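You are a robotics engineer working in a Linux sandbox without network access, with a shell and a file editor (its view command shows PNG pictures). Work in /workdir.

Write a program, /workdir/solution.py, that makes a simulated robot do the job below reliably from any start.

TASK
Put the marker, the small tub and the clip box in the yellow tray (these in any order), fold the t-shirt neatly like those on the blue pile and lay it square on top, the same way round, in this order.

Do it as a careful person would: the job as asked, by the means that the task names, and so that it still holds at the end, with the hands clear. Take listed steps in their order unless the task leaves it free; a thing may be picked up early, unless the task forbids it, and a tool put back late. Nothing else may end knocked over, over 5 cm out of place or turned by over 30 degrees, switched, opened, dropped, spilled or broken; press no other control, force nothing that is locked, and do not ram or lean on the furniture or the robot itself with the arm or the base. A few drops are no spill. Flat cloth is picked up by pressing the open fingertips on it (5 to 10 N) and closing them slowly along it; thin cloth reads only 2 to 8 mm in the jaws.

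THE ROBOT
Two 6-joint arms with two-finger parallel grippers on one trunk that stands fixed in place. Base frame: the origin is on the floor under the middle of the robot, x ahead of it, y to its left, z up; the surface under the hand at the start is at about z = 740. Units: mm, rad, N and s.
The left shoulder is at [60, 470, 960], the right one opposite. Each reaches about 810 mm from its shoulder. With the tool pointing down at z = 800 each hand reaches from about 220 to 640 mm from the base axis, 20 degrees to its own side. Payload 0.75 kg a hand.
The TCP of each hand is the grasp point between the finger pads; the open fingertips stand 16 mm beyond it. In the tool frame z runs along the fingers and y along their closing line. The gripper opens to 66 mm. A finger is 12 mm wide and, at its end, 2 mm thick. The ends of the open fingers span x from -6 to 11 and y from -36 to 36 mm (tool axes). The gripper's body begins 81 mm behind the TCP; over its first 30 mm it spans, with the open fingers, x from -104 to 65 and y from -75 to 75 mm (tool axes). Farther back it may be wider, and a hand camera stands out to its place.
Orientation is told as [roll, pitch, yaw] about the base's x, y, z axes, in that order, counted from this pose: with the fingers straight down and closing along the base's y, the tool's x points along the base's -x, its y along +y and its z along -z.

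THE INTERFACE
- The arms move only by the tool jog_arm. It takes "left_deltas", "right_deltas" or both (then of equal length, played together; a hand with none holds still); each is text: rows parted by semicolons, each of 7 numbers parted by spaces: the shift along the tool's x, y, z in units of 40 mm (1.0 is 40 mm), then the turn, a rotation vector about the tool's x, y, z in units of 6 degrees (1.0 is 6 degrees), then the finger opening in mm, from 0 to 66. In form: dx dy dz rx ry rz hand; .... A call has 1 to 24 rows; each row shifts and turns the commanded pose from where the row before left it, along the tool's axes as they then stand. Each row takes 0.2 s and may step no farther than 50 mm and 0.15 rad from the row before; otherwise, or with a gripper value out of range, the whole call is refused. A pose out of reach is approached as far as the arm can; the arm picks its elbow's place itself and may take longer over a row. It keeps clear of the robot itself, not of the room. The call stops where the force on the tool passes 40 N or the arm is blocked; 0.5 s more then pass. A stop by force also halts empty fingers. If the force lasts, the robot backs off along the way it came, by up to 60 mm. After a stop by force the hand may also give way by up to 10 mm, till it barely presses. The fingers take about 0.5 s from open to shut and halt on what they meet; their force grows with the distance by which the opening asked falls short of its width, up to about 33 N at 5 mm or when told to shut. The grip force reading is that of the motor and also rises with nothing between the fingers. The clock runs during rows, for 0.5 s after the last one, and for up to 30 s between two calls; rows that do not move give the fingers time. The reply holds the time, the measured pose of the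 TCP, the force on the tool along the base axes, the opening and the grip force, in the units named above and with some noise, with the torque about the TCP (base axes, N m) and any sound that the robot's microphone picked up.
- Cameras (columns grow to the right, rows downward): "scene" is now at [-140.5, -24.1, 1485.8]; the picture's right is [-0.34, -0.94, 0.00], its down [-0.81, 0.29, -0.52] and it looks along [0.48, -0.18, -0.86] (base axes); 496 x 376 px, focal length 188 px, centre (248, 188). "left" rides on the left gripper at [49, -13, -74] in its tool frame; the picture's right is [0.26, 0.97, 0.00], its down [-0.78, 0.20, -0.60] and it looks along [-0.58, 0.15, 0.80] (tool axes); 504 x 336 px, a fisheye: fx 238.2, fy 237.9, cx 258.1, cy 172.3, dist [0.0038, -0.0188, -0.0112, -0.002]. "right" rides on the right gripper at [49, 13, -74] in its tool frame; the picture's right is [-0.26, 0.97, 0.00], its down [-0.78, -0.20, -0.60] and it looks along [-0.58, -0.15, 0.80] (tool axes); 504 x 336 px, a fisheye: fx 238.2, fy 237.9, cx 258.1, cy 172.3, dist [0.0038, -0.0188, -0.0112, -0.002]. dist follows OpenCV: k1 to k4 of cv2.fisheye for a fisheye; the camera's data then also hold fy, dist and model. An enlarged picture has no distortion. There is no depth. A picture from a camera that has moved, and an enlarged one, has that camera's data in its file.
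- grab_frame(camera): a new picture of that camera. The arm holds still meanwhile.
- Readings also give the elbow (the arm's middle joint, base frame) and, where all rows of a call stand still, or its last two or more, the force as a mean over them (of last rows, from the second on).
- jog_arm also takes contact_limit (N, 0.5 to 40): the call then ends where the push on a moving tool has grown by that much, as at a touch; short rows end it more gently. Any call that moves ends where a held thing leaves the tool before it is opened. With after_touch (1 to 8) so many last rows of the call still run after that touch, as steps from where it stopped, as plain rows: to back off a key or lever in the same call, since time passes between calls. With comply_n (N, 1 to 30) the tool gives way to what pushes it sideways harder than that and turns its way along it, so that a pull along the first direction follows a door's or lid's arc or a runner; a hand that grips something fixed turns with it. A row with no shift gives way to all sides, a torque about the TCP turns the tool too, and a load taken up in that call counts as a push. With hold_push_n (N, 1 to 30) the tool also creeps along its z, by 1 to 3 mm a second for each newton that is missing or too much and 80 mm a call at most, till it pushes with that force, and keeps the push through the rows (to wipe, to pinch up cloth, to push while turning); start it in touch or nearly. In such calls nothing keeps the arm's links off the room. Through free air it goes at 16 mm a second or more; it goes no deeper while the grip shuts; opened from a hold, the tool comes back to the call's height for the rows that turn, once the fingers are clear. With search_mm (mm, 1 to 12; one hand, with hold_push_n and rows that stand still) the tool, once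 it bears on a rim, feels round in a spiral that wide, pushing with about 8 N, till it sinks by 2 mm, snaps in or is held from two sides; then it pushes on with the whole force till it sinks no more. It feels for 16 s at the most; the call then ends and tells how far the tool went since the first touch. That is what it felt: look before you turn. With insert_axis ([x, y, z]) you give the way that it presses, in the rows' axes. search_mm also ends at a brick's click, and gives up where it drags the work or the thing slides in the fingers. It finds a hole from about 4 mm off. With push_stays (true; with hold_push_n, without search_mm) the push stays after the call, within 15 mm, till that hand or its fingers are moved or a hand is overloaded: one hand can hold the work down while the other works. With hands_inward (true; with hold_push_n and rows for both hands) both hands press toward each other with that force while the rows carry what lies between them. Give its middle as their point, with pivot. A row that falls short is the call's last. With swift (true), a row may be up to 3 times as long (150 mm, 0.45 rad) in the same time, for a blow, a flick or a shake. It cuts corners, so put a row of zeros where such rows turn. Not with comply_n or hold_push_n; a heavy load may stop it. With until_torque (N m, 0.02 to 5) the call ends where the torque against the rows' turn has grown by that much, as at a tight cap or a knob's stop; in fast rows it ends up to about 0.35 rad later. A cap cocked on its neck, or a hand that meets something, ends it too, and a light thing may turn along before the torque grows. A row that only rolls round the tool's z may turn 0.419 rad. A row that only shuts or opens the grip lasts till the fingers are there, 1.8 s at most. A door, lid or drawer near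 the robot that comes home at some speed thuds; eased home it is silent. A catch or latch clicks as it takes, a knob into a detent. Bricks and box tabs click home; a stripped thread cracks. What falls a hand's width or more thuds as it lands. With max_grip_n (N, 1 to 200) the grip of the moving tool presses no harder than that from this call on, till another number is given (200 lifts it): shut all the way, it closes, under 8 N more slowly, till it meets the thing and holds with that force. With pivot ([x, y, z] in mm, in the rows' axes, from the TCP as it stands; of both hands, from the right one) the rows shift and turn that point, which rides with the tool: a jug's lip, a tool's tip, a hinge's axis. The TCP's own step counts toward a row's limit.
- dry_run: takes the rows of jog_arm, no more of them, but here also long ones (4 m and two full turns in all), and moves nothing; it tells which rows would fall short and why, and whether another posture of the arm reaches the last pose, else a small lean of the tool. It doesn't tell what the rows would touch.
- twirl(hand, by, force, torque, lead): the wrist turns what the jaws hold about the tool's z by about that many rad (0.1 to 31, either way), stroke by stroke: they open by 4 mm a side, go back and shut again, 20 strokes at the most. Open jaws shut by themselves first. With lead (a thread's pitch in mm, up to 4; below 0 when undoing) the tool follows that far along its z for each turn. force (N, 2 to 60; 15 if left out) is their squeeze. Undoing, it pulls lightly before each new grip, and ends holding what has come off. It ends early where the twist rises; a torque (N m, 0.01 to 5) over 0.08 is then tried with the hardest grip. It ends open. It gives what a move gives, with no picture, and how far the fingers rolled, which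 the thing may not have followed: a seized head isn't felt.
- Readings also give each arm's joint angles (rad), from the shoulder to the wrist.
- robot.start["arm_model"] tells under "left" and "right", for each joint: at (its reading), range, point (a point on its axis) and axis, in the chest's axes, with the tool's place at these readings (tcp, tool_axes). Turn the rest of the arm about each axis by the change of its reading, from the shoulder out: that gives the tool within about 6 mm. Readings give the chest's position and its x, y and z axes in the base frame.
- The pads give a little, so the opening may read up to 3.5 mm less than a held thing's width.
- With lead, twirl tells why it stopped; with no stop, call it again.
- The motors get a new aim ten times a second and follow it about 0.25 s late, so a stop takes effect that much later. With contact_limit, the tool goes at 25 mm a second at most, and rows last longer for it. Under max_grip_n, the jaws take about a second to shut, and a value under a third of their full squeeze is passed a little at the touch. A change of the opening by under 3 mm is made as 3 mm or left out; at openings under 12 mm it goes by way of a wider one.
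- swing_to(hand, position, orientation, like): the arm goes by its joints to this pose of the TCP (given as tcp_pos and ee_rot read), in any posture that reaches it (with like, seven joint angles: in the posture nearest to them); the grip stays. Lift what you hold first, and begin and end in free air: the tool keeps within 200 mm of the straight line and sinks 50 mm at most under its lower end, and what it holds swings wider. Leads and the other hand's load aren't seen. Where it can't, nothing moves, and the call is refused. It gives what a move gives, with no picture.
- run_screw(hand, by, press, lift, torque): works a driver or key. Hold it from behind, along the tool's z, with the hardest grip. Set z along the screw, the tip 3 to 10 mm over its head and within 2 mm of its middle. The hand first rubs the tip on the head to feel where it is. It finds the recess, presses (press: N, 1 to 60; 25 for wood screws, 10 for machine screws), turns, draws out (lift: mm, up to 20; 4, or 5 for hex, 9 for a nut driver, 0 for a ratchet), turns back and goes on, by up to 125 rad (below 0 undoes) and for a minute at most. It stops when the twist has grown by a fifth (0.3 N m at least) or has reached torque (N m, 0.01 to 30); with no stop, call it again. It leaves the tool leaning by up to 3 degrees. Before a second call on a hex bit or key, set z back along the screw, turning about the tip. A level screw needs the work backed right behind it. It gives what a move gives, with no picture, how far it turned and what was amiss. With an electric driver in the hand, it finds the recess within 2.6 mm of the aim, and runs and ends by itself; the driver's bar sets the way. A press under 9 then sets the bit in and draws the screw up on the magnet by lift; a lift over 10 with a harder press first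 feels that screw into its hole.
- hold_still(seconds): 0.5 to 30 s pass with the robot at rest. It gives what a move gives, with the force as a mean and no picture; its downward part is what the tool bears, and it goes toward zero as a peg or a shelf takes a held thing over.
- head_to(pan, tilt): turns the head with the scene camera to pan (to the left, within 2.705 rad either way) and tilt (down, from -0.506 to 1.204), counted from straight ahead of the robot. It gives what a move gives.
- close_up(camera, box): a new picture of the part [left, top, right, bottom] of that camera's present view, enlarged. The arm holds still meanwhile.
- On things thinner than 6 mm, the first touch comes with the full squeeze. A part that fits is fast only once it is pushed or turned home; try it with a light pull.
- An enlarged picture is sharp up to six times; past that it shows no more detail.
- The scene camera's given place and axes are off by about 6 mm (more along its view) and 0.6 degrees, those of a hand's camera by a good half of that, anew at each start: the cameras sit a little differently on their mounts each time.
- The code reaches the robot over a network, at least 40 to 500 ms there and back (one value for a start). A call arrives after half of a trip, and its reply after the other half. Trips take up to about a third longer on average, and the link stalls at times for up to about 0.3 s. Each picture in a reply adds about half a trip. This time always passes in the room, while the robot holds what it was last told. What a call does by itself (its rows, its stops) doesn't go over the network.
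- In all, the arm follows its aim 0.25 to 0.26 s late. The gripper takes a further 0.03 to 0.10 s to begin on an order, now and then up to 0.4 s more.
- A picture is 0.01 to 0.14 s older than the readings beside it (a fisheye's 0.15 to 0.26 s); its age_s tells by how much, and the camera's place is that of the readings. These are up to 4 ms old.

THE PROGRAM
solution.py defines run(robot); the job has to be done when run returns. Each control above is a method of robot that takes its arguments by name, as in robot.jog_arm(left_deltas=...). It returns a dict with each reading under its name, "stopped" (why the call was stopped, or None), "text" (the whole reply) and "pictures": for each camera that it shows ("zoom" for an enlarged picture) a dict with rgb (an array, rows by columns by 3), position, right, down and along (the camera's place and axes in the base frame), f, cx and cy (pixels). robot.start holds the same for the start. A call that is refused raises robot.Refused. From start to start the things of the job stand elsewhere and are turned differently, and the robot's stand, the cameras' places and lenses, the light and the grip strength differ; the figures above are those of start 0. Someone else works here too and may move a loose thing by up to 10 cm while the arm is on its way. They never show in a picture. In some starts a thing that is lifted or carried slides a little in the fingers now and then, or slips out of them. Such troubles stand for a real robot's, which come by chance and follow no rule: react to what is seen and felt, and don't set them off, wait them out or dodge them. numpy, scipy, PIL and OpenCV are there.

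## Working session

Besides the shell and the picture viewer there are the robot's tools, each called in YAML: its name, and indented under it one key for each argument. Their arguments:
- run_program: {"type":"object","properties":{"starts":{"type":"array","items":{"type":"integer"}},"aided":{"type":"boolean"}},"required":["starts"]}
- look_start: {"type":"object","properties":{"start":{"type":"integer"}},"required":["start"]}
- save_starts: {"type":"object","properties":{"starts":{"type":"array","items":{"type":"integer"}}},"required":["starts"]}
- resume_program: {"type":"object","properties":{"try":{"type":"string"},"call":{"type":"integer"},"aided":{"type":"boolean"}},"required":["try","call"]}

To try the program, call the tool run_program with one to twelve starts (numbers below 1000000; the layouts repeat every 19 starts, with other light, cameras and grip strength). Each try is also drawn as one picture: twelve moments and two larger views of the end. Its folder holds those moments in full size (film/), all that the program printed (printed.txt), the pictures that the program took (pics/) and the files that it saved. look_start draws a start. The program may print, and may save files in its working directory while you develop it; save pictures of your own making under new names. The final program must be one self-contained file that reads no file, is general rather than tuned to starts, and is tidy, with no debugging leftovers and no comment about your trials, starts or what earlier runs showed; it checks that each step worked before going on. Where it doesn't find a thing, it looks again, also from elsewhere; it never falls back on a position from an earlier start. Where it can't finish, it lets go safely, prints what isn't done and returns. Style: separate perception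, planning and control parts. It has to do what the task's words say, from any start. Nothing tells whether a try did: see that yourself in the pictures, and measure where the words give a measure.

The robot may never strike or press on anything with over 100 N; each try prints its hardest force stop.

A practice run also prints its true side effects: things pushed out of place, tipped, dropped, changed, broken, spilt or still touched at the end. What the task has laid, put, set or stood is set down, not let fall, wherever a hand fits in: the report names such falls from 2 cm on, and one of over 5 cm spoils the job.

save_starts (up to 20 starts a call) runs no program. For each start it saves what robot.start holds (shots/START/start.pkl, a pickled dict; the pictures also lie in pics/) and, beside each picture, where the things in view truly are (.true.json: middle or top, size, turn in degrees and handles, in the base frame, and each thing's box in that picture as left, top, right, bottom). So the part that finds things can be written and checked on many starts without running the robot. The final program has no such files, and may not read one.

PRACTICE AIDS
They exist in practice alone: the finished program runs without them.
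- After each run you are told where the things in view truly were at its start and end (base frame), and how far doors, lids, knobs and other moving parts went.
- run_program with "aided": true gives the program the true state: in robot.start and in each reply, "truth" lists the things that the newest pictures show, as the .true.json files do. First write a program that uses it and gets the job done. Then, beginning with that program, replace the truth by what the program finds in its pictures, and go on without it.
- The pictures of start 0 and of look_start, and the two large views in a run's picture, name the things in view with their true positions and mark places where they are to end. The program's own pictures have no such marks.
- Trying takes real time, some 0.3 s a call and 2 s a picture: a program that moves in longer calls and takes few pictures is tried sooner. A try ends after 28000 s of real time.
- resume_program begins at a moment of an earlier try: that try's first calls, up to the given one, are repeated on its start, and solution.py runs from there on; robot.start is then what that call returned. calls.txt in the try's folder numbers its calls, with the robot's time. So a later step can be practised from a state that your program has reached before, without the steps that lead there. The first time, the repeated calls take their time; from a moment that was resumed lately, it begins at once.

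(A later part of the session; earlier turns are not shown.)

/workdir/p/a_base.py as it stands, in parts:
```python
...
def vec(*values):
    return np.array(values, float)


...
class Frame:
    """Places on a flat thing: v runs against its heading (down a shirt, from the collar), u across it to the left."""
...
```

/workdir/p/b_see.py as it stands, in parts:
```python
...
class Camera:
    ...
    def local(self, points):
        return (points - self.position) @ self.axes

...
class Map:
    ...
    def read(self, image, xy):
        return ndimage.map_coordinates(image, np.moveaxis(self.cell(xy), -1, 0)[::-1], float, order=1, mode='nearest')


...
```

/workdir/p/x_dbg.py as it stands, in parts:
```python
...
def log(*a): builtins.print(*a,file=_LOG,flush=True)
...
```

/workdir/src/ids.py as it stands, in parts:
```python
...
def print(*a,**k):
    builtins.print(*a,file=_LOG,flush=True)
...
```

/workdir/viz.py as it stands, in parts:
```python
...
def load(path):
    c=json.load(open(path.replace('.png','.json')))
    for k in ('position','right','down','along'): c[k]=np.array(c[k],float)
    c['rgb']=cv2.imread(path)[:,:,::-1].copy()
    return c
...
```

```bash
cd /workdir; for s in 2 3 4 6 9 10 11 12 16; do echo "== $s"; awk '/Folding.lay_on_pile/{f=1} f' runs/023_start$s/log.txt | grep -v "^##\|PILEFRAME\|=> see (" | sed "s/'insert_axis': \[[^]]*\]//" | cut -c1-230 | head -17; done
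```

```text
== 2
=> see_folded (F(216,214;181.7), 377.0)
  #223 t=277.9 r=947 n=8 {'swift': True} L[579.  94. 848.] e[-2.  7. -2.] a[-0. -0.  0.] F[-6.  7.  0.] w56.0 R[315.  82. 846.] e[-3. -9. -4.] a[-1.  0. -0.] F[-2. -9. -0.] w56.0 
  #224 t=279.0 r=952 n=2 {} L[584.  92. 768.] e[3. 5. 0.] a[-0. -1.  0.] F[ 1. -2.  2.] w56.0 R[318.  90. 771.] e[ 0. -1.  3.] a[-1.  0.  0.] F[1. 2. 2.] w56.0 
  #225 t=279.9 r=965 n=1 {} L[578.  87. 763.] e[-3. -0. -5.] a[ 0.  0. -0.] F[-7.  6.  1.] w56.0 R[318.  91. 766.] e[-0.  0. -2.] a[-0.  0. -0.] F[1. 3. 1.] w56.0 
  #226 t=280.8 r=977 n=1 {} L[579.  86. 766.] e[-3. -1. -2.] a[ 0.  0. -0.] F[-7.  6.  2.] w56.0 
  #227 t=281.9 r=991 n=2 {} L[579.  86. 747.] e[-2. -1.  5.] a[ 0.  0. -0.] F[-5.  4.  4.] w56.0 R[319.  93. 750.] e[1. 2. 8.] a[ 0. -0. -0.] F[0. 1. 8.] w56.3 
  #228 t=283.2 r=1010 n=3 {'hold_push_n': 10, } L[583.  84. 745.] e[ 2. -3.  3.] a[-0. -0. -0.] F[-8.  5.  9.] w56.0 R[319.  94. 749.] e[1. 3. 7.] a[ 1. -0. -0.] F[-3. -7. 11.] w56.3 
  #229 t=285.5 r=1044 n=2 {'max_grip_n': 200, 'hold_push_n': 10, } L[590.  81. 744.] e[ 7. -3. -0.] a[-1. -1. -0.] F[-10.   9.  12.] w6.7 R[324.  95. 749.] e[ 5.  1. -0.] a[ 1. -1. -0.] F[ -3. -10.  12.] w7.0 
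  #230 t=287.0 r=1065 n=4 {} L[581.  90. 762.] e[ -9.   9. -37.] a[ 2.  2. -0.] F[-1.  0. -3.] w6.7 R[318.  82. 766.] e[ -6. -14. -38.] a[-3.  1. -1.] F[ 0.  0. -4.] w7.0 
=> pinch {left:H(581,87;-178;[30.  1.]), right:H(318,91;10;[18.  3.])}
  #235 t=301.2 r=1258 n=49 {} L[ 306.    1. 1273.] e[ 6.  0. -6.] a[ 1. -1.  0.] F[1. 0. 1.] w5.3 R[ 555.  -71. 1275.] e[-1.  6. -4.] a[0. 1. 0.] F[-11.  -4.  -7.] w6.7 
  #236 t=302.3 r=1271 n=2 {} L[ 306.   -0. 1273.] e[ 6. -1. -6.] a[ 1. -1.  0.] F[2. 1. 2.] w5.3 R[ 556.  -71. 1275.] e[-1.  6. -4.] a[0. 1. 0.] F[-4. -1. -3.] w6.7 
  #238 t=306.1 r=1321 n=14 {} L[ 234. -277. 1074.] e[  5.  -1. -10.] a[ 2. -1.  0.] F[-3.  8. -1.] w5.3 R[ 491. -348. 1066.] e[  5.   6. -18.] a[ 0.  2. -0.] F[8. 2. 3.] w6.7 
  #240 t=311.5 r=1385 n=22 {} L[301.  24. 796.] e[ -3.   3. -15.] a[ 1.  1. -0.] F[ 6. -7. -2.] w4.5 R[553. -60. 807.] e[-8. -3. -4.] a[-1.  1. -0.] F[-11.  -6.   1.] w6.7 
  #242 t=313.0 r=1403 n=2 {} L[301.  27. 795.] e[ -4.   6. -16.] a[ 1.  1. -0.] F[ 5. -6. -3.] w21.6 R[556. -60. 808.] e[-6. -3. -3.] a[-0.  1.  0.] F[-8. -5.  1.] w21.6 
  #243 t=314.7 r=1417 n=5 {} L[307.  43. 929.] e[ -2.   2. -22.] a[ 2.  1. -0.] F[-1.  1. -2.] w21.6 R[565. -42. 915.] e[ -2.  -4. -36.] a[-2.  3. -0.] F[ 1. -0. -3.] w21.6 
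  #244 t=317.2 r=1419 n=9 {'swift': True} L[340. 474. 976.] e[-0. -6. -4.] a[-1.  1. -0.] F[5. 1. 2.] w21.6 R[ 341. -473.  971.] e[ 1.  7. -9.] a[1. 1. 1.] F[4. 0. 1.] w21.6 
== 3
=> see_folded (F(198,259;176.9), 388.0)
  #181 t=217.8 r=766 n=8 {'swift': True} L[548. 104. 850.] e[1. 3. 0.] a[-1. -1.  0.] F[-1.  2.  1.] w55.9 R[312. 124. 849.] e[ 0. -2. -1.] a[-1.  0. -0.] F[ -2. -11.  -1.] w55.9 
  #182 t=218.8 r=767 n=2 {} L[546. 105. 770.] e[-0.  4.  2.] a[-1. -1.  0.] F[ 2. -0.  1.] w55.9 R[312. 124. 771.] e[ 0. -2.  3.] a[-1.  0. -0.] F[0. 3. 2.] w55.9 
  #183 t=219.6 r=767 n=1 {} L[544. 103. 763.] e[-3.  2. -5.] a[0. 0. 0.] F[-8.  7.  0.] w55.9 R[311. 125. 766.] e[-0. -1. -2.] a[-0. -0. -0.] F[1. 1. 1.] w55.9 
  #184 t=220.5 r=768 n=1 {} L[546. 101. 767.] e[ 0. -0. -1.] a[ 0. -0. -0.] F[-8.  6.  1.] w55.9 
  #185 t=221.5 r=773 n=2 {} L[546. 100. 743.] e[-1. -2.  1.] a[ 0.  0. -0.] F[-5.  4.  2.] w55.9 R[311. 127. 748.] e[-0.  1.  6.] a[ 0. -0.  0.] F[-2. -8.  8.] w55.9 
  #186 t=222.7 r=789 n=3 {'hold_push_n': 10, } L[550.  97. 742.] e[ 4. -5. -0.] a[-0. -1. -0.] F[-8.  6. 10.] w55.9 R[312. 129. 748.] e[1. 3. 6.] a[ 0. -1.  1.] F[ -4. -11.  12.] w56.1 
  #187 t=228.5 r=884 n=2 {'max_grip_n': 200, 'hold_push_n': 10, } L[553.  95. 742.] e[ 3. -1. -0.] a[-1. -1. -1.] F[-3.  1. 12.] w6.3 R[318. 131. 748.] e[ 6.  2. -0.] a[ 1. -1.  0.] F[ -2. -10.  13.] w8.3 
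  #188 t=230.1 r=912 n=4 {} L[542. 104. 761.] e[-10.   9. -35.] a[ 2.  2. -0.] F[-1. -0. -3.] w6.1 R[313. 119. 766.] e[ -5. -12. -36.] a[-2.  0. -0.] F[ 4. 11. -3.] w4.8 
=> pinch {left:H(546,101;-183;[12. -1.]), right:H(311,126;20;[25.  9.])}
  #192 t=242.3 r=1088 n=42 {} L[ 324.    6. 1176.] e[ 2. -1. -3.] a[ 0. -1. -0.] F[-2.  3. -3.] w5.6 R[ 549.  -74. 1175.] e[-0.  2. -4.] a[-0.  1.  0.] F[-10.  -3.  -6.] w4.4 
  #193 t=243.3 r=1098 n=2 {} L[ 324.    6. 1176.] e[ 2. -1. -3.] a[ 0. -1. -0.] F[-3.  3. -4.] w5.6 R[ 549.  -74. 1175.] e[-0.  2. -4.] a[-0.  1.  0.] F[-9. -4. -5.] w4.4 
  #195 t=246.5 r=1141 n=12 {} L[ 240. -275. 1077.] e[ 4. -0. -7.] a[ 1. -0. -1.] F[-3.  8. -2.] w5.4 R[ 465. -352. 1072.] e[  2.   6. -12.] a[0. 2. 0.] F[4. 3. 3.] w4.2 
  #197 t=251.7 r=1224 n=22 {} L[322.  21. 794.] e[ -4.   4. -17.] a[ 1.  1. -0.] F[ 6. -7. -1.] w5.4 R[545. -70. 807.] e[-7. -5. -4.] a[-1.  1.  0.] F[-10.  -5.   1.] w4.2 
  #199 t=258.1 r=1308 n=2 {} L[322.  21. 794.] e[ -4.   4. -17.] a[ 1.  1. -0.] F[-0.  0.  0.] w22.4 R[548. -68. 808.] e[-4. -3. -3.] a[-0.  1.  0.] F[-5. -4.  0.] w22.3 
  #200 t=259.8 r=1326 n=5 {} L[329.  37. 928.] e[ -3.   1. -23.] a[ 2.  1. -1.] F[-1. -1. -2.] w22.4 R[558. -50. 924.] e[ -0.  -4. -27.] a[-2.  2. -0.] F[ 5.  3. -1.] w22.3 
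  #201 t=262.2 r=1328 n=9 {'swift': True} L[340. 478. 973.] e[ 0. -2. -7.] a[-1.  1. -0.] F[4. 1. 1.] w22.4 R[ 344. -476.  973.] e[ 4.  4. -7.] a[1. 1. 1.] F[ 4. -1.  0.] w22.3 
== 4
=> see_folded (F(215,220;181.1), 373.0)
  #166 t=242.8 r=940 n=8 {'swift': True} L[555.  95. 847.] e[-3.  6. -3.] a[0. 0. 0.] F[-6.  6. -0.] w56.1 R[308.  89. 848.] e[ 1. -7. -2.] a[-1.  1. -0.] F[ -4. -10.  -1.] w56.1 
  #167 t=244.0 r=944 n=2 {} L[557.  92. 771.] e[-1.  3.  3.] a[ 0. -0. -0.] F[ 2. -2.  1.] w56.1 R[308.  91. 772.] e[ 1. -4.  4.] a[-0.  0. -0.] F[1. 3. 1.] w56.1 
  #168 t=245.0 r=957 n=1 {} L[555.  90. 761.] e[-3.  2. -7.] a[ 0.  0. -0.] F[-8.  7.  2.] w56.1 R[306.  93. 762.] e[-1. -3. -6.] a[-1.  0. -0.] F[ -4. -11.   1.] w56.1 
  #169 t=246.2 r=973 n=1 {} L[557.  87. 768.] e[-1. -1. -0.] a[0. 0. 0.] F[-8.  8.  0.] w56.1 R[306.  96. 766.] e[-1.  0. -2.] a[-0. -0.  0.] F[-2. -6.  1.] w56.1 
  #170 t=247.5 r=988 n=2 {} L[557.  87. 745.] e[-1. -1.  3.] a[0. 0. 0.] F[-6.  5.  2.] w56.1 R[308.  99. 750.] e[1. 4. 8.] a[ 0. -1.  0.] F[-3. -6.  6.] w56.1 
  #171 t=248.9 r=1008 n=3 {'hold_push_n': 10, } L[561.  85. 743.] e[ 3. -4.  1.] a[-0. -1.  0.] F[-9.  7.  9.] w56.1 R[308. 100. 749.] e[1. 5. 7.] a[ 1. -1.  0.] F[-4. -9. 10.] w56.3 
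  #172 t=251.3 r=1044 n=2 {'max_grip_n': 200, 'hold_push_n': 10, } L[566.  84. 743.] e[ 5. -1. -0.] a[-1. -1. -0.] F[-9.  5. 11.] w5.7 R[313. 102. 749.] e[4. 2. 0.] a[ 1. -1.  0.] F[ -3. -10.  11.] w8.4 
  #173 t=252.9 r=1065 n=4 {} L[558.  92. 761.] e[ -8.   8. -37.] a[2. 2. 0.] F[-2.  2. -3.] w5.5 R[307.  91. 766.] e[ -6. -11. -38.] a[-2.  1.  0.] F[ 0. -0. -3.] w8.4 
=> pinch {left:H(558,88;-179;[20.  0.]), right:H(307,96;9;[18.  3.])}
  #177 t=266.4 r=1231 n=47 {} L[ 329.   -5. 1278.] e[ 6.  1. -1.] a[ 0. -1.  0.] F[ 3. -0.  1.] w4.2 R[ 566.  -85. 1274.] e[-0.  5. -5.] a[0. 1. 0.] F[-11.  -3.  -6.] w7.8 
  #178 t=267.6 r=1241 n=2 {} L[ 330.   -5. 1278.] e[ 6.  1. -1.] a[ 0. -1.  0.] F[2. 1. 1.] w4.2 R[ 566.  -85. 1274.] e[-0.  5. -5.] a[0. 1. 1.] F[-10.  -2.  -6.] w7.8 
  #180 t=271.7 r=1288 n=14 {} L[ 249. -279. 1075.] e[ 6. -0. -9.] a[ 1. -1.  0.] F[-2.  8.  0.] w4.2 R[ 490. -359. 1068.] e[  5.   4. -16.] a[1. 2. 0.] F[10.  2.  4.] w7.3 
  #182 t=277.4 r=1364 n=22 {} L[326.  18. 795.] e[ -3.   4. -16.] a[1. 1. 0.] F[ 7. -8. -2.] w4.2 R[565. -75. 807.] e[-6. -4. -4.] a[-0.  1.  0.] F[-11.  -6.   1.] w7.3 
  #184 t=284.7 r=1424 n=2 {} L[326.  19. 795.] e[ -4.   5. -16.] a[1. 1. 0.] F[ 0. -1. -0.] w22.3 R[567. -72. 808.] e[-5. -2. -3.] a[0. 1. 0.] F[-4. -2.  1.] w22.5 
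  #185 t=286.5 r=1435 n=5 {} L[332.  33. 928.] e[ -3.  -1. -23.] a[ 1.  2. -0.] F[-0.  0. -3.] w22.3 R[576. -55. 917.] e[ -1.  -4. -34.] a[-1.  3.  0.] F[ 2.  0. -2.] w22.5 
  #186 t=289.2 r=1437 n=9 {'swift': True} L[338. 476. 972.] e[-2. -4. -8.] a[-1.  1. -0.] F[5. 0. 2.] w22.3 R[ 343. -476.  972.] e[ 3.  4. -8.] a[1. 1. 1.] F[5. 0. 1.] w22.5 
== 6
=> see_folded (F(205,241;178.0), 384.0)
  #184 t=224.2 r=847 n=8 {'swift': True} L[566.  93. 846.] e[-2.  2. -4.] a[-0.  0.  0.] F[-8.  7. -1.] w56.0 R[312. 108. 848.] e[-0. -4. -2.] a[-1.  0. -0.] F[ -3. -10.  -1.] w55.7 
  #185 t=225.3 r=851 n=2 {} L[568.  92. 772.] e[0. 2. 4.] a[-0.  0.  0.] F[ 2. -1.  2.] w56.0 R[312. 108. 771.] e[-0. -4.  3.] a[-0. -0. -0.] F[0. 2. 1.] w55.7 
  #186 t=226.1 r=860 n=1 {} L[566.  92. 765.] e[-2.  2. -3.] a[0. 0. 0.] F[-5.  4.  2.] w56.0 R[312. 109. 764.] e[ 0. -2. -4.] a[-0. -0.  0.] F[-0. -2.  2.] w55.7 
  #187 t=226.9 r=871 n=1 {} L[566.  91. 764.] e[-1.  0. -4.] a[-0.  0. -0.] F[-4.  3.  1.] w56.0 R[312. 112. 765.] e[-0.  1. -3.] a[-0. -0.  0.] F[1. 4. 1.] w55.7 
  #188 t=228.2 r=891 n=2 {} L[567.  90. 744.] e[-1. -0.  2.] a[-0. -0. -0.] F[-4.  4.  4.] w56.0 R[313. 116. 754.] e[ 1.  5. 12.] a[ 1. -1.  1.] F[ -3. -11.  10.] w56.0 
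  #189 t=229.4 r=914 n=3 {'hold_push_n': 10, } L[571.  88. 743.] e[ 3. -3.  1.] a[-0. -1. -0.] F[-9.  6. 10.] w56.0 R[314. 118. 753.] e[ 2.  7. 11.] a[ 1. -1.  1.] F[ -3. -11.  12.] w56.3 
  #190 t=231.6 r=958 n=2 {'max_grip_n': 200, 'hold_push_n': 10, } L[576.  84. 743.] e[ 6. -4. -0.] a[-1. -1. -1.] F[-10.   8.  13.] w6.7 R[317. 119. 753.] e[ 3.  1. -1.] a[ 1. -1.  1.] F[ 1. -0. 12.] w7.7 
  #191 t=233.2 r=993 n=4 {} L[566.  94. 759.] e[-10.  10. -39.] a[ 2.  2. -0.] F[ 2. -2. -3.] w6.4 R[312. 109. 771.] e[ -4. -10. -37.] a[-2.  1. -0.] F[ 4. 12. -3.] w6.4 
=> pinch {left:H(568,90;-182;[21. -1.]), right:H(312,111;11;[25.  5.])}
  #195 t=244.2 r=1143 n=39 {} L[ 301.   22. 1172.] e[ 6. -2. -7.] a[ 1. -1. -0.] F[ 3. -2.  1.] w5.1 R[ 550.  -57. 1175.] e[-1.  3. -4.] a[-0.  1.  0.] F[-9. -4. -5.] w6.1 
  #196 t=245.2 r=1153 n=2 {} L[ 301.   22. 1172.] e[ 6. -2. -7.] a[ 1. -1. -0.] F[ 1.  1. -1.] w5.1 R[ 550.  -56. 1175.] e[-1.  3. -4.] a[0. 1. 0.] F[-5. -2. -2.] w6.1 
  #198 t=248.7 r=1201 n=12 {} L[ 224. -263. 1077.] e[ 7. -2. -7.] a[ 1. -1. -0.] F[1. 2. 1.] w4.8 R[ 477. -341. 1069.] e[  4.   2. -15.] a[0. 2. 0.] F[7. 2. 3.] w5.1 
  #200 t=253.9 r=1289 n=22 {} L[294.  36. 797.] e[ -4.   2. -14.] a[ 1.  0. -1.] F[ 6. -7. -1.] w4.5 R[549. -51. 808.] e[-6. -2. -3.] a[-0.  1.  1.] F[-10.  -5.   1.] w5.1 
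  #202 t=256.6 r=1331 n=2 {} L[294.  36. 797.] e[ -4.   1. -14.] a[ 1.  0. -1.] F[ 0. -1. -1.] w21.8 R[549. -49. 803.] e[-5. -1. -8.] a[0. 1. 0.] F[-7. -4.  1.] w22.1 
  #203 t=258.4 r=1349 n=5 {} L[300.  56. 930.] e[ -4.   2. -21.] a[ 2.  1. -0.] F[-0.  0. -4.] w21.8 R[560. -31. 920.] e[  0.  -2. -31.] a[-1.  2.  0.] F[-0. -0. -2.] w22.1 
  #204 t=260.9 r=1362 n=9 {'swift': True} L[340. 476. 971.] e[-0. -4. -9.] a[-1.  1. -1.] F[ 4. -1.  1.] w21.8 R[ 345. -477.  969.] e[  5.   3. -11.] a[1. 1. 1.] F[ 4.  0. -1.] w22.1 
== 9
=> see_folded (F(212,239;179.0), 376.0)
  #172 t=225.9 r=810 n=8 {'swift': True} L[550.  96. 852.] e[-3.  1.  2.] a[0. 0. 0.] F[-7.  6. -2.] w56.3 R[307. 110. 844.] e[ 2. -1. -6.] a[-1. -0.  0.] F[ -3. -11.  -0.] w56.0 
  #173 t=227.0 r=812 n=2 {} L[550.  96. 776.] e[-3.  1.  8.] a[ 0. -0. -0.] F[ 0. -1.  2.] w56.3 R[306. 108. 769.] e[ 0. -4.  1.] a[-1. -0.  0.] F[1. 2. 1.] w56.0 
  #174 t=227.9 r=821 n=1 {} L[552.  96. 762.] e[-1.  1. -6.] a[ 0.  0. -0.] F[-7.  6.  1.] w56.3 R[306. 111. 766.] e[ 1. -1. -2.] a[-0. -0. -0.] F[0. 2. 1.] w56.0 
  #175 t=228.8 r=826 n=1 {} L[553.  96. 761.] e[-0.  1. -7.] a[ 0.  0. -0.] F[ 1. -1.  0.] w56.3 
  #176 t=229.9 r=833 n=2 {} L[555.  95. 746.] e[ 2. -0.  4.] a[-0. -0. -0.] F[-4.  3.  4.] w56.3 R[305. 112. 744.] e[-0.  0.  2.] a[-0. -0.  0.] F[-2. -9.  6.] w56.0 
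  #177 t=231.3 r=845 n=3 {'hold_push_n': 10, } L[559.  92. 745.] e[ 6. -3.  3.] a[-0. -1. -0.] F[-8.  6. 10.] w56.3 R[307. 115. 744.] e[2. 4. 2.] a[ 1. -1.  0.] F[ -3. -10.   9.] w56.3 
  #178 t=233.6 r=882 n=2 {'max_grip_n': 200, 'hold_push_n': 10, } L[563.  89. 745.] e[ 4. -2. -1.] a[-1. -1. -0.] F[-9.  7. 12.] w7.3 R[312. 118. 743.] e[ 4.  2. -0.] a[ 1. -1.  0.] F[-2. -8. 12.] w6.2 
  #179 t=235.1 r=908 n=4 {} L[552.  99. 762.] e[-11.  10. -38.] a[1. 2. 0.] F[ 1. -0. -3.] w7.0 R[309. 107. 764.] e[ -3. -11. -34.] a[-2.  0. -0.] F[ 2. 12. -3.] w6.2 
=> pinch {left:H(553,95;-181;[16. -0.]), right:H(305,111;12;[22.  5.])}
  #183 t=246.6 r=1092 n=40 {} L[ 322.   13. 1174.] e[ 4.  4. -5.] a[ 1. -1.  0.] F[-4.  5. -4.] w6.4 R[ 564.  -64. 1172.] e[-3.  3. -7.] a[-0.  1.  0.] F[-10.  -3.  -5.] w5.6 
  #184 t=247.7 r=1102 n=2 {} L[ 322.   12. 1175.] e[ 5.  3. -4.] a[ 1. -1.  0.] F[-4.  5. -5.] w6.4 R[ 565.  -63. 1173.] e[-2.  4. -6.] a[-0.  1.  1.] F[-8. -3. -4.] w5.6 
  #186 t=251.2 r=1149 n=12 {} L[ 252. -276. 1078.] e[ 6.  1. -6.] a[ 1. -1.  0.] F[-2.  7. -0.] w6.2 R[ 499. -350. 1068.] e[  3.   3. -16.] a[1. 2. 0.] F[5. 3. 2.] w4.8 
  #188 t=256.6 r=1250 n=22 {} L[316.  20. 798.] e[ -4.   0. -13.] a[1. 1. 0.] F[ 5. -8.  1.] w5.3 R[564. -59. 807.] e[-6. -3. -4.] a[-0.  1.  0.] F[-10.  -5.   0.] w4.5 
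  #190 t=262.9 r=1321 n=2 {} L[316.  24. 795.] e[ -5.   5. -16.] a[1. 1. 0.] F[ 4. -3.  0.] w22.1 R[566. -56. 808.] e[-4. -0. -3.] a[0. 0. 0.] F[-6. -4.  0.] w21.6 
  #191 t=264.6 r=1341 n=5 {} L[322.  38. 928.] e[ -3.  -1. -23.] a[ 1.  1. -0.] F[-0. -1. -2.] w22.1 R[574. -41. 919.] e[ -1.  -5. -32.] a[-1.  2.  0.] F[ 5.  4. -0.] w21.6 
  #192 t=267.6 r=1343 n=10 {'swift': True} L[340. 479. 972.] e[-0. -1. -8.] a[-1.  1. -0.] F[4. 1. 1.] w22.1 R[ 342. -480.  970.] e[  2.   0. -10.] a[1. 0. 1.] F[4. 0. 0.] w21.6 
== 10
=> see_folded (F(215,209;181.5), 376.0)
  #184 t=274.2 r=899 n=8 {'swift': True} L[559.  83. 850.] e[-3.  2.  0.] a[-0.  0.  1.] F[-8.  7. -1.] w55.9 R[309.  81. 843.] e[-4. -5. -7.] a[-1. -1. -0.] F[-2. -8.  1.] w55.9 
  #185 t=275.5 r=903 n=2 {} L[559.  83. 772.] e[-3.  3.  4.] a[-0.  0.  1.] F[ 1. -0.  2.] w55.9 R[310.  84. 769.] e[-4. -2.  1.] a[-1. -1.  0.] F[0. 2. 2.] w55.9 
  #186 t=276.6 r=919 n=1 {} L[560.  82. 763.] e[-2.  2. -5.] a[0. 0. 0.] F[-6.  7.  2.] w55.9 R[313.  85. 764.] e[-1. -1. -4.] a[-1. -0.  0.] F[-4. -8.  1.] w55.9 
  #187 t=277.6 r=936 n=1 {} L[563.  80. 768.] e[ 1. -1. -0.] a[ 0. -0. -0.] F[-6.  6.  1.] w55.9 R[314.  85. 764.] e[ 0. -1. -4.] a[-0.  0. -0.] F[-2. -6.  0.] w55.9 
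  #188 t=278.9 r=960 n=2 {} L[563.  80. 745.] e[ 1. -1.  3.] a[ 0. -0. -0.] F[-7.  6.  5.] w55.9 R[316.  88. 753.] e[ 2.  2. 11.] a[ 1. -0.  0.] F[-2. -2.  6.] w55.9 
  #189 t=280.4 r=995 n=3 {'hold_push_n': 10, } L[567.  76. 745.] e[ 5. -4.  3.] a[-0. -1. -0.] F[-8.  7.  9.] w55.9 R[317.  90. 752.] e[ 3.  4. 10.] a[ 1. -0.  0.] F[-3. -6. 11.] w56.2 
  #190 t=286.5 r=1104 n=2 {'max_grip_n': 200, 'hold_push_n': 10, } L[573.  73. 744.] e[ 6. -3. -0.] a[-1. -1. -1.] F[-5.  5. 12.] w5.2 R[325.  91. 752.] e[7. 1. 0.] a[ 1. -1. -0.] F[-2. -6. 12.] w7.0 
  #191 t=288.3 r=1132 n=4 {} L[563.  84. 763.] e[-10.  11. -36.] a[ 1.  2. -0.] F[ 5. -4. -3.] w4.8 R[320.  80. 768.] e[ -5. -11. -39.] a[-2.  1. -0.] F[ 1.  1. -4.] w6.7 
=> pinch {left:H(562,80;-179;[24.  1.]), right:H(314,86;9;[18.  3.])}
  #195 t=302.2 r=1332 n=48 {} L[ 327.  -11. 1261.] e[ 11.  -4. -18.] a[ 2.  0. -0.] F[ 7. -5.  4.] w4.4 R[ 565.  -75. 1280.] e[-2.  3.  1.] a[0. 1. 0.] F[0. 0. 1.] w5.9 
  #196 t=303.5 r=1342 n=2 {} L[ 327.  -11. 1260.] e[ 11.  -5. -19.] a[ 2.  0. -0.] F[ 8. -6.  3.] w4.4 R[ 565.  -75. 1280.] e[-1.  3.  1.] a[0. 1. 0.] F[-2. -1.  1.] w5.9 
  #198 t=307.8 r=1385 n=14 {} L[ 260. -284. 1076.] e[ 9. -0. -8.] a[ 1. -1.  0.] F[-0.  6.  1.] w4.1 R[ 506. -351. 1075.] e[ 4.  4. -9.] a[ 1.  2. -0.] F[5. 2. 3.] w4.8 
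  #200 t=313.7 r=1449 n=22 {} L[318.  19. 795.] e[ -2.   5. -16.] a[ 1.  1. -0.] F[ 6. -6. -1.] w4.1 R[565. -59. 807.] e[-7. -1. -4.] a[-0.  1.  0.] F[-10.  -5.   1.] w4.8 
  #202 t=315.7 r=1463 n=2 {} L[318.  19. 795.] e[ -2.   5. -16.] a[ 1.  1. -0.] F[ 3. -4. -2.] w22.2 R[568. -57. 809.] e[-3. -0. -2.] a[ 0.  1. -0.] F[-8. -6. -0.] w21.8 
  #203 t=317.6 r=1472 n=5 {} L[323.  37. 926.] e[ -3.   3. -25.] a[ 2.  1. -0.] F[ 0. -0. -3.] w22.2 R[573. -43. 922.] e[ -3.  -5. -29.] a[-1.  2. -0.] F[7. 4. 0.] w21.8 
  #204 t=320.3 r=1473 n=9 {'swift': True} L[339. 478. 973.] e[-1. -2. -7.] a[-1.  1. -0.] F[4. 1. 1.] w22.2 R[ 342. -476.  975.] e[ 2.  4. -5.] a[1. 1. 1.] F[ 3. -0.  1.] w21.8 
== 11
=> see_folded (F(210,222;179.4), 377.0)
  #190 t=290.2 r=993 n=8 {'swift': True} L[566.  84. 847.] e[-3.  4. -3.] a[-1.  0.  0.] F[-6.  6. -0.] w56.1 R[306.  92. 850.] e[-1. -3.  0.] a[-1. -1.  0.] F[ -3. -10.  -0.] w55.8 
  #191 t=291.6 r=998 n=2 {} L[568.  81. 770.] e[-1.  1.  2.] a[-0. -0. -0.] F[ 2. -2.  1.] w56.1 R[305.  92. 771.] e[-1. -3.  3.] a[-1. -1.  0.] F[ 1. -0.  2.] w55.8 
  #192 t=292.7 r=1012 n=1 {} R[304.  93. 764.] e[-2. -2. -4.] a[-1. -0.  0.] F[-3. -8.  2.] w55.8 
  #193 t=293.8 r=1023 n=1 {} R[306.  95. 765.] e[-1.  0. -3.] a[-0.  0. -0.] F[-1. -6.  2.] w55.8 
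  #194 t=295.2 r=1037 n=2 {} L[567.  83. 745.] e[-2.  3.  3.] a[-0. -0. -0.] F[-6.  4.  5.] w56.1 R[307.  98. 747.] e[1. 3. 5.] a[ 1.  0. -0.] F[-0. -1.  3.] w55.8 
  #195 t=296.7 r=1056 n=3 {'hold_push_n': 10, } L[571.  81. 744.] e[1. 1. 2.] a[-0. -1. -0.] F[-8.  6.  9.] w56.1 R[308. 100. 744.] e[2. 5. 2.] a[ 1. -0.  0.] F[ -5. -11.   9.] w55.8 
  #196 t=302.9 r=1141 n=2 {'max_grip_n': 200, 'hold_push_n': 10, } L[576.  78. 744.] e[ 5. -2. -0.] a[-1. -1. -0.] F[-5.  4. 12.] w6.0 R[316. 103. 743.] e[ 8.  3. -1.] a[ 2. -1.  0.] F[-3. -7. 13.] w8.1 
  #197 t=304.6 r=1163 n=4 {} L[565.  86. 762.] e[-10.   8. -37.] a[2. 2. 0.] F[-0.  0. -2.] w5.4 R[313.  93. 761.] e[ -4. -10. -37.] a[-1.  1. -0.] F[ 4. 12. -2.] w8.1 
=> pinch {left:H(569,80;-181;[26. -0.]), right:H(307,95;7;[18.  2.])}
  #201 t=317.1 r=1313 n=41 {} L[ 305.   14. 1185.] e[ 5.  3. -2.] a[ 0. -1. -0.] F[ 3. -1.  1.] w4.5 R[ 557.  -67. 1167.] e[-3.  3. -4.] a[0. 1. 1.] F[-9. -3. -4.] w7.2 
  #202 t=318.4 r=1326 n=2 {} L[ 305.   12. 1184.] e[ 5.  2. -3.] a[ 0. -1. -0.] F[-1.  2. -2.] w4.5 R[ 557.  -66. 1168.] e[-3.  4. -3.] a[1. 1. 1.] F[-8. -3. -3.] w7.2 
  #204 t=322.4 r=1372 n=12 {} L[ 235. -275. 1083.] e[ 9.  0. -9.] a[ 1. -1. -0.] F[-1.  8. -1.] w4.5 R[ 490. -349. 1060.] e[  4.   6. -16.] a[1. 2. 0.] F[8. 2. 3.] w4.8 
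  #206 t=328.3 r=1437 n=22 {} L[299.  24. 796.] e[ -4.   3. -15.] a[ 1.  1. -1.] F[ 6. -7.  0.] w4.2 R[556. -62. 807.] e[-7. -3. -4.] a[0. 1. 0.] F[-10.  -6.   0.] w4.5 
  #208 t=335.1 r=1486 n=2 {} L[299.  27. 795.] e[ -4.   6. -16.] a[ 1.  1. -1.] F[ 4. -4. -2.] w22.2 R[559. -61. 806.] e[-4. -1. -5.] a[1. 1. 0.] F[-3. -2.  1.] w21.6 
  #209 t=337.0 r=1499 n=5 {} L[305.  42. 927.] e[ -3.   2. -24.] a[ 2.  2. -0.] F[-1.  0. -3.] w22.2 R[566. -44. 917.] e[ -2.  -4. -34.] a[-1.  3. -0.] F[ 1.  0. -2.] w21.6 
  #210 t=339.8 r=1501 n=9 {'swift': True} L[339. 477. 972.] e[-1. -3. -8.] a[-1.  1. -0.] F[4. 0. 2.] w22.2 R[ 344. -477.  971.] e[ 4.  3. -9.] a[2. 1. 1.] F[ 5. -0. -0.] w21.6 
== 12
=> see_folded (F(204,217;182.0), 383.0)
  #174 t=285.5 r=908 n=8 {'swift': True} L[571.  97. 847.] e[-5.  4. -3.] a[-0.  0.  0.] F[-6.  6. -0.] w55.7 R[316.  91. 848.] e[-2. -4. -2.] a[-1. -0. -0.] F[-3. -8.  0.] w55.9 
  #175 t=286.9 r=912 n=2 {} L[573.  95. 770.] e[-2.  3.  2.] a[-0.  0. -0.] F[ 1. -2.  1.] w55.7 R[318.  94. 770.] e[-1. -1.  2.] a[-1. -1.  0.] F[0. 1. 2.] w55.9 
  #176 t=288.1 r=931 n=1 {} L[574.  94. 764.] e[-1.  2. -4.] a[-0.  0. -0.] F[-6.  6.  1.] w55.7 
  #177 t=289.3 r=947 n=1 {} L[576.  93. 767.] e[ 0.  0. -1.] a[-0.  0. -0.] F[-6.  6.  1.] w55.7 
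  #178 t=290.7 r=967 n=2 {} L[576.  93. 746.] e[0. 1. 4.] a[ 0. -0. -0.] F[-6.  4.  4.] w55.7 R[318.  94. 746.] e[-0. -1.  4.] a[-1. -1.  0.] F[-0. -1.  4.] w55.9 
  #179 t=292.2 r=994 n=3 {'hold_push_n': 10, } L[580.  90. 744.] e[ 4. -2.  2.] a[-0. -0. -1.] F[-6.  5.  8.] w55.7 R[320.  96. 746.] e[1. 1. 4.] a[-0. -1.  0.] F[-4. -9. 10.] w55.9 
  #180 t=294.8 r=1042 n=2 {'max_grip_n': 200, 'hold_push_n': 10, } L[586.  88. 744.] e[ 6. -3. -0.] a[-0. -1. -0.] F[-8.  7. 10.] w4.8 R[325.  98. 745.] e[ 5.  2. -0.] a[ 0. -1.  0.] F[ -3. -10.  11.] w6.7 
  #181 t=296.7 r=1072 n=4 {} L[579.  96. 765.] e[ -8.   8. -34.] a[ 1.  1. -0.] F[ 7. -7. -4.] w4.4 R[321.  88. 766.] e[ -4. -10. -34.] a[-3.  0.  0.] F[ 3.  9. -3.] w6.4 
=> pinch {left:H(576,92;-178;[26.  1.]), right:H(318,95;10;[18.  3.])}
  #185 t=310.8 r=1245 n=46 {} L[ 304.    3. 1279.] e[ 7. -1. -8.] a[ 1. -0.  0.] F[-4.  6. -6.] w3.9 R[ 549.  -73. 1267.] e[-1.  7. -4.] a[-1.  0.  1.] F[-3.  0.  0.] w4.8 
  #186 t=312.1 r=1257 n=2 {} L[ 305.    2. 1280.] e[ 7. -1. -7.] a[ 1. -0.  0.] F[-4.  4. -6.] w4.1 R[ 550.  -73. 1267.] e[-1.  7. -4.] a[-1.  0.  0.] F[-2. -1. -0.] w4.8 
  #188 t=316.6 r=1312 n=14 {} L[ 230. -271. 1086.] e[ 8.  1. -6.] a[ 1. -1.  0.] F[-0.  5. -1.] w3.9 R[ 477. -350. 1061.] e[  2.   4. -15.] a[-0.  2.  0.] F[5. 3. 2.] w4.6 
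  #190 t=322.7 r=1381 n=22 {} L[301.  28. 795.] e[ -3.   4. -16.] a[1. 1. 0.] F[ 7. -7. -2.] w3.9 R[549. -59. 810.] e[-7.  0. -1.] a[-1.  0.  0.] F[-2.  1.  1.] w4.6 
  #192 t=324.9 r=1404 n=2 {} L[300.  29. 795.] e[ -3.   6. -16.] a[ 1.  1. -0.] F[ 4. -4. -1.] w22.1 R[553. -61. 809.] e[-4. -2. -2.] a[-1.  0.  0.] F[-5. -3.  0.] w21.4 
  #193 t=326.9 r=1417 n=5 {} L[304.  46. 928.] e[ -4.   3. -23.] a[ 2.  2. -0.] F[ 0.  0. -3.] w22.1 R[561. -44. 918.] e[ -1.  -4. -33.] a[-3.  2.  0.] F[-0. -1. -3.] w21.4 
  #194 t=329.9 r=1419 n=9 {'swift': True} L[338. 478. 971.] e[-2. -2. -9.] a[-1.  1. -0.] F[ 5. -1.  0.] w22.1 R[ 342. -480.  974.] e[ 2. -0. -6.] a[-0.  1.  0.] F[5. 1. 1.] w21.4 
== 16
=> see_folded (F(193,198;185.2), 390.0)
  #176 t=247.0 r=876 n=8 {'swift': True} L[556.  98. 845.] e[-6.  5. -5.] a[-1.  1.  1.] F[-7.  6.  0.] w56.3 R[326.  81. 850.] e[-1. -3. -0.] a[-1.  0. -0.] F[-4. -9. -0.] w55.9 
  #177 t=248.1 r=880 n=2 {} L[559.  95. 768.] e[-3.  2. -0.] a[-1.  0. -0.] F[0. 0. 2.] w56.3 R[327.  82. 771.] e[-1. -2.  3.] a[-0. -0.  0.] F[1. 1. 1.] w55.9 
  #178 t=249.1 r=892 n=1 {} L[560.  96. 763.] e[-2.  3. -5.] a[0. 0. 0.] F[-6.  6.  1.] w56.3 R[327.  82. 763.] e[-1. -2. -5.] a[-1.  0.  0.] F[ -3. -10.   1.] w55.9 
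  #179 t=250.1 r=905 n=1 {} L[563.  94. 767.] e[ 1.  0. -1.] a[0. 0. 0.] F[-7.  6.  1.] w56.3 R[327.  83. 764.] e[-1. -1. -4.] a[-0. -0.  0.] F[-2. -6.  2.] w55.9 
  #180 t=251.3 r=924 n=2 {} L[563.  93. 746.] e[ 1. -0.  4.] a[ 0. -0.  0.] F[-5.  5.  3.] w56.3 R[329.  87. 752.] e[ 1.  3. 10.] a[ 1. -1.  0.] F[0. 0. 6.] w55.9 
  #181 t=252.7 r=950 n=3 {'hold_push_n': 10, } L[568.  89. 743.] e[ 7. -4.  1.] a[-0. -1. -0.] F[-9.  7.  9.] w56.3 R[330.  88. 750.] e[2. 4. 8.] a[ 1. -1.  0.] F[ -4. -10.  12.] w56.1 
  #182 t=255.0 r=997 n=2 {'max_grip_n': 200, 'hold_push_n': 10, } L[572.  86. 743.] e[ 4. -3. -1.] a[-0. -1. -0.] F[-10.   7.  12.] w6.1 R[334.  89. 749.] e[ 5.  1. -1.] a[ 2. -1.  0.] F[-4. -8. 12.] w8.7 
  #183 t=256.6 r=1019 n=4 {} L[563.  94. 757.] e[ -9.   8. -40.] a[ 2.  2. -0.] F[ 1. -2. -3.] w6.1 R[329.  77. 763.] e[ -6. -12. -41.] a[-2.  1. -0.] F[-0. -0. -3.] w8.3 
=> pinch {left:H(562,93;-175;[22.  2.]), right:H(328,84;13;[18.  4.])}
  #187 t=269.9 r=1189 n=47 {} L[ 309.    8. 1281.] e[ 3.  1. -6.] a[ 1. -1. -0.] F[-3.  3. -4.] w5.4 R[ 537.  -65. 1268.] e[ 1.  3. -3.] a[ 0.  1. -0.] F[-8. -3. -6.] w7.5 
  #188 t=271.1 r=1201 n=2 {} L[ 309.    8. 1281.] e[ 4.  0. -6.] a[ 1. -1.  0.] F[-1.  3. -2.] w5.4 R[ 537.  -65. 1269.] e[ 1.  3. -2.] a[ 0.  1. -0.] F[-8. -3. -6.] w7.5 
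  #190 t=275.6 r=1255 n=14 {} L[ 234. -269. 1083.] e[ 3. -2. -9.] a[ 1. -1.  0.] F[-4.  9. -1.] w4.9 R[ 465. -340. 1062.] e[  4.   3. -14.] a[ 1.  2. -0.] F[6. 1. 0.] w7.1 
  #192 t=281.3 r=1331 n=22 {} L[305.  31. 796.] e[ -7.   3. -15.] a[ 1.  1. -0.] F[ 6. -8. -0.] w4.8 R[539. -52. 808.] e[-3. -4. -3.] a[-0.  0.  0.] F[-10.  -6.   1.] w7.1 
  #194 t=287.7 r=1394 n=2 {} L[305.  33. 796.] e[ -6.   5. -15.] a[ 1.  1. -0.] F[ 1. -2. -1.] w21.8 R[540. -51. 808.] e[-2. -3. -3.] a[0. 0. 0.] F[-6. -3.  1.] w22.3 
  #195 t=289.7 r=1412 n=5 {} L[313.  47. 926.] e[ -3.  -0. -25.] a[ 2.  1. -0.] F[-1. -1. -3.] w21.8 R[546. -32. 923.] e[ -1.  -3. -28.] a[-1.  2. -0.] F[11.  7.  1.] w22.3 
  #196 t=292.3 r=1417 n=9 {'swift': True} L[339. 478. 970.] e[ -1.  -2. -10.] a[-1.  1. -0.] F[6. 0. 1.] w21.8 R[ 342. -478.  975.] e[ 2.  2. -5.] a[1. 1. 1.] F[ 4. -0. -0.] w22.3 
```

```bash
cd /workdir; python3 ms.py 023 phang 4 tmp/a.png
```

```text
(no output)
```

View /workdir/tmp/a.png

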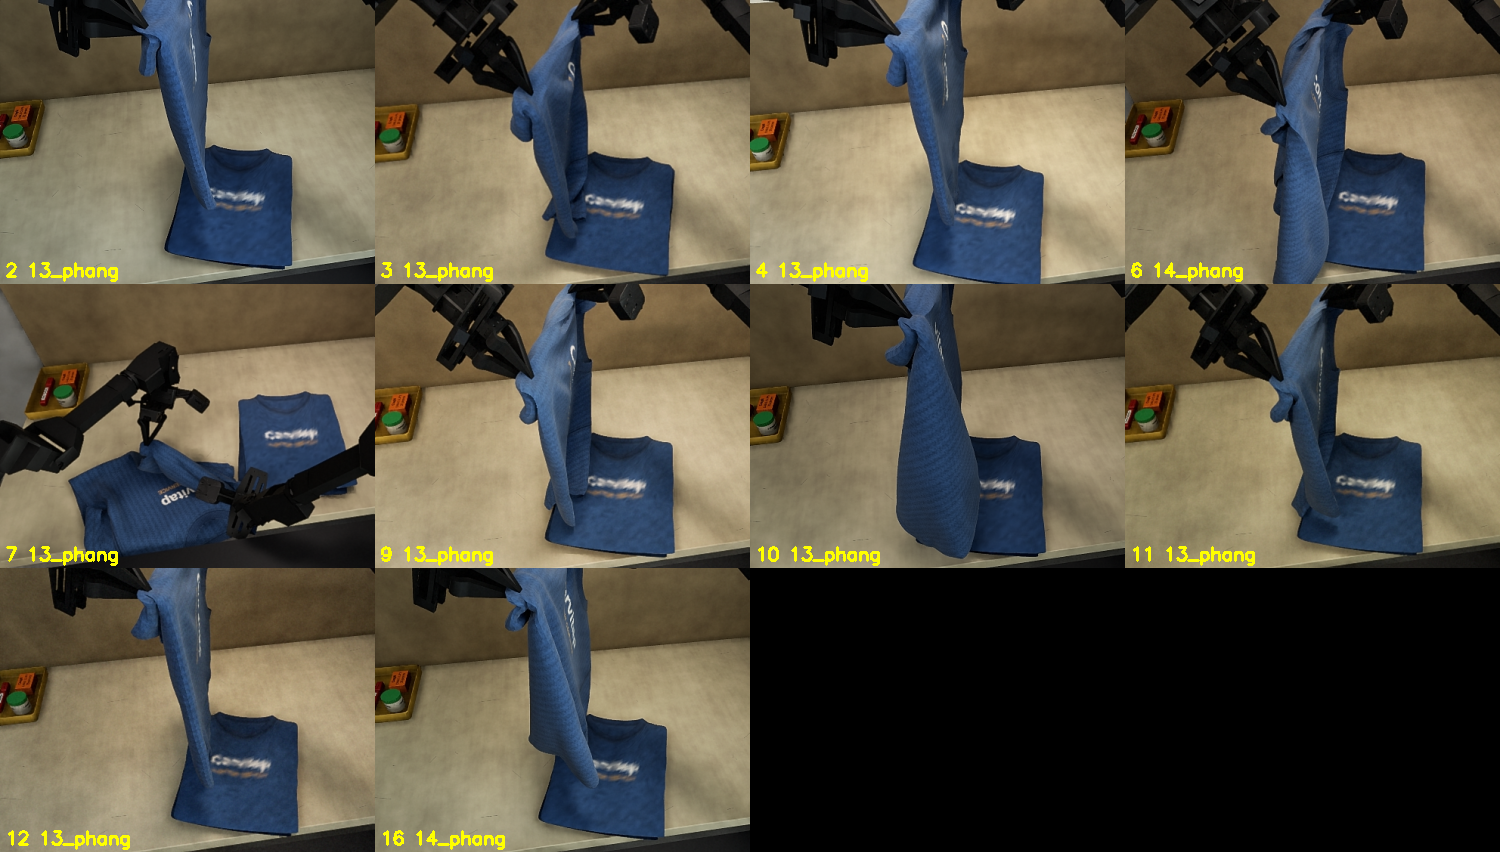

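```bash
cd /workdir; cat meas.py; cat tmp/cross.py; for s in 2 3 4 6 7 9 10 11 12 16; do echo -n "$s: "; grep "max_grip_n': 200, 'hold_push" runs/023_start$s/log.txt | sed 's/.*} //' | sed 's/ e\[[^]]*\] a\[[^]]*\] F\[[^]]*\]//g' | tr '\n' '|'; echo; done
```

```text
import sys,glob,pickle,cv2,re,numpy as np
from viz import sheet
g={'__name__':'builtins'}
for f in 'a_base b_see b1_things b2_cloth'.split(): exec(open(f'p/{f}.py').read(),g)
globals().update(g)
def cam(f):
    d=pickle.load(open(f,'rb')); c=object.__new__(Camera); c.__dict__.update(d['cam']); return c,d['truth']
def framed(c,fr,z,U=(230,-230),V=(-70,440),s=1.):
    uv=np.stack(np.meshgrid(np.arange(U[0],U[1],-s),np.arange(V[0],V[1],s)),-1)
    xy=fr.place(uv); px=c.project(np.dstack([xy,np.full(xy.shape[:2],z)])).astype(np.float32)-.5
    return cv2.remap(c.rgb,px,None,cv2.INTER_CUBIC)[:,:,::-1].copy()
def box(im,U=(230,-230),V=(-70,440),s=1.):
    o=im.copy()
    for d,col in ((0,(0,255,0)),(25,(0,0,255)),(-25,(0,0,255))):
        cv2.rectangle(o,(int((U[0]-143-d)/s),int((-d-V[0])/s)),(int((U[0]+143+d)/s),int((372+d-V[0])/s)),col,1)
    return cv2.addWeighted(o,.6,im,.4,0)
from viz import load
def zooms(d):
    cal=pickle.load(open(glob.glob(d+'/m01_cal.pkl')[0],'rb'))
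    ts=[float(l.split()[1]) for l in open(d+'/calls.txt') if 'close_up' in l]
    fs=sorted(glob.glob(d+'/pics/*zoom.png'))
    assert len(ts)==len(fs),(len(ts),len(fs))
    return [(t,(lambda f=f:Camera(load(f)).remounted(cal[0]))) for t,f in zip(ts,fs)]
import sys; sys.path.insert(0,'.')
from meas import *
run=sys.argv[1]
ds=sorted(glob.glob(f'runs/{run}*'),key=lambda d:int(re.findall(r'start(\d+)',d)[0]))
if len(sys.argv)>2: ds=[d for d in ds if re.findall(r'start(\d+)',d)[0] in sys.argv[2].split(',')]
def ascam(l):
    c=object.__new__(Camera); c.__dict__.update(l['cam']); return c
A=[];B=[];la=[];lb=[]
for d in ds:
    s=re.findall(r'start(\d+)',d)[0]
    F=sorted(glob.glob(d+'/m*_see.pkl'))
    if len(F)<3: continue
    for f,out,lab,grid,z in ((F[1],A,la,Map((170,800),(-300,560),1.75),744),(F[2],B,lb,Map((170,700),(-160,560),1.45),750)):
        L=pickle.load(open(f,'rb')); out.append(grid.view([ascam(l) for l in L],z)[:,:,::-1].copy()); lab.append(s)
        t=[t for t in L[-1]['truth'] if t['name']=='work t-shirt'][0]
        if out is B: print(s,t['top_z']-740,t['own_corners'])
cv2.imwrite('tmp/a.png',sheet(A,4,la)); cv2.imwrite('tmp/b.png',sheet(B,4,lb))
2: L[422. -15. 742.] w3.9 R[ 316. -402.  743.] w3.4 |L[637.  88. 747.] w8.1 R[272.  69. 743.] w3.1 |L[590.  81. 744.] w6.7 R[324.  95. 749.] w7.0 |
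3: L[420. -16. 740.] w4.9 R[ 321. -400.  742.] w3.6 |L[661.  83. 746.] w4.4 R[290.  69. 744.] w3.2  left hand out of reach, approached as far as the arm can: row 1 (row 1: joint 2 at its end (1 is at the shoulder); short by 0.0 mm and 0.0 rad)|L[553.  95. 742.] w6.3 R[318. 131. 748.] w8.3 |
4: L[422. -15. 741.] w4.2 R[ 319. -403.  743.] w4.8 |L[640.  86. 747.] w3.1 R[273.  48. 744.] w3.8  left hand out of reach, approached as far as the arm can: row 2 (row 2: joint 2 at its end (1 is at the shoulder); short by 0.0 mm and 0.0 rad)|L[566.  84. 743.] w5.7 R[313. 102. 749.] w8.4 |
6: L[417. -18. 742.] w5.4 R[ 317. -404.  743.] w3.8 |L[658.  95. 746.] w4.2 R[278. 108. 748.] w8.0 |L[576.  84. 743.] w6.7 R[317. 119. 753.] w7.7 |
7: L[417. -15. 744.] w5.9 R[ 320. -403.  743.] w5.9 |L[638.  71. 747.] w7.3 R[273.  37. 743.] w3.5 |L[589.  75. 745.] w4.5 R[327.  93. 747.] w6.6 |
9: L[420. -18. 745.] w4.8 R[ 320. -405.  742.] w2.8 |L[652.  88. 748.] w3.4 R[272.  73. 738.] w3.4 |L[563.  89. 745.] w7.3 R[312. 118. 743.] w6.2 |
10: L[418. -16. 743.] w5.9 R[ 319. -405.  743.] w3.3 |L[633.  93. 747.] w3.0 R[273.  68. 746.] w3.3 |L[573.  73. 744.] w5.2 R[325.  91. 752.] w7.0 |
11: L[420. -20. 743.] w7.8 R[ 322. -404.  742.] w4.2 |L[636.  71. 747.] w3.0 R[272.  54. 739.] w4.2 |L[576.  78. 744.] w6.0 R[316. 103. 743.] w8.1 |
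12: L[419. -14. 743.] w6.2 R[ 324. -405.  743.] w3.2 |L[642.  68. 747.] w3.7 R[272.  19. 741.] w3.2 |L[586.  88. 744.] w4.8 R[325.  98. 745.] w6.7 |
16: L[418. -13. 742.] w7.1 R[ 318. -403.  744.] w3.4 |L[654.  94. 746.] w3.2 R[280.  78. 744.] w4.1 |L[572.  86. 743.] w6.1 R[334.  89. 749.] w8.7 |
```

```bash
cd /workdir; cat > tmp/hem.py <<'E'
import sys; sys.path.insert(0,'.')
from meas import *
run=sys.argv[1]
ds=sorted(glob.glob(f'runs/{run}*'),key=lambda d:int(re.findall(r'start(\d+)',d)[0]))
def ascam(l):
    c=object.__new__(Camera); c.__dict__.update(l['cam']); return c
for d in ds:
    s=re.findall(r'start(\d+)',d)[0]
    T=open(d+'/log.txt').read()
    m=re.findall(r'=> see_folded \(F\((-?\d+),(-?\d+);([-\d.]+)\), ([\d.]+)',T)
    if not m: continue
    x,y,a,fold=map(float,m[-1]); fr=Frame((x,y),a)
    F=sorted(glob.glob(d+'/m*_see.pkl'))
    L=pickle.load(open(F[-1],'rb'))
    t=[t for t in (L[-1]['truth'] or []) if t['name']=='work t-shirt']
    p=re.findall(r"max_grip_n': 200, 'hold_push.*L\[ *(\d+)\. +(-?\d+)\..*R\[ *(\d+)\. +(-?\d+)\.",T)[-1]
    print(s,'fold',fold,'hem est',2*fold-681,'own',fr.local(t[0]['own_corners']).round().astype(int).tolist() if t else '', 'B',fr.local(vec(*p[:2])).round(),'A',fr.local(vec(*p[2:])).round())
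E
python3 tmp/hem.py 023; python3 tmp/cross.py 023 >/dev/null
```

```text
2 fold 377.0 hem est 73.0 own [[192, 83], [-156, 59], [-288, 117], [168, 113]] B [144. 370.] A [122. 104.]
3 fold 388.0 hem est 95.0 own [[229, 142], [-193, 63], [-235, 92], [211, 116]] B [145. 363.] A [121. 127.]
4 fold 373.0 hem est 65.0 own [[203, 72], [-216, 45], [-257, 105], [184, 113]] B [143. 348.] A [120.  96.]
6 fold 384.0 hem est 87.0 own [[169, 107], [-110, 66], [-252, 103], [167, 118]] B [144. 376.] A [118. 116.]
7 fold 381.0 hem est 81.0 own [[193, 83], [-237, 69], [-261, 101], [188, 128]] B [147. 373.] A [121. 111.]
9 fold 376.0 hem est 71.0 own [[201, 98], [-229, 50], [-278, 117], [177, 109]] B [144. 354.] A [119. 102.]
10 fold 376.0 hem est 71.0 own [[169, 69], [-190, 56], [-283, 118], [175, 116]] B [145. 354.] A [121. 107.]
11 fold 377.0 hem est 73.0 own [[183, 89], [-242, 63], [-258, 107], [189, 107]] B [140. 367.] A [118. 107.]
12 fold 383.0 hem est 85.0 own [[183, 96], [-239, 84], [-251, 111], [188, 115]] B [142. 377.] A [123. 117.]
16 fold 390.0 hem est 99.0 own [[142, 100], [-227, 203], [-285, 113], [147, 121]] B [146. 367.] A [121. 131.]
```

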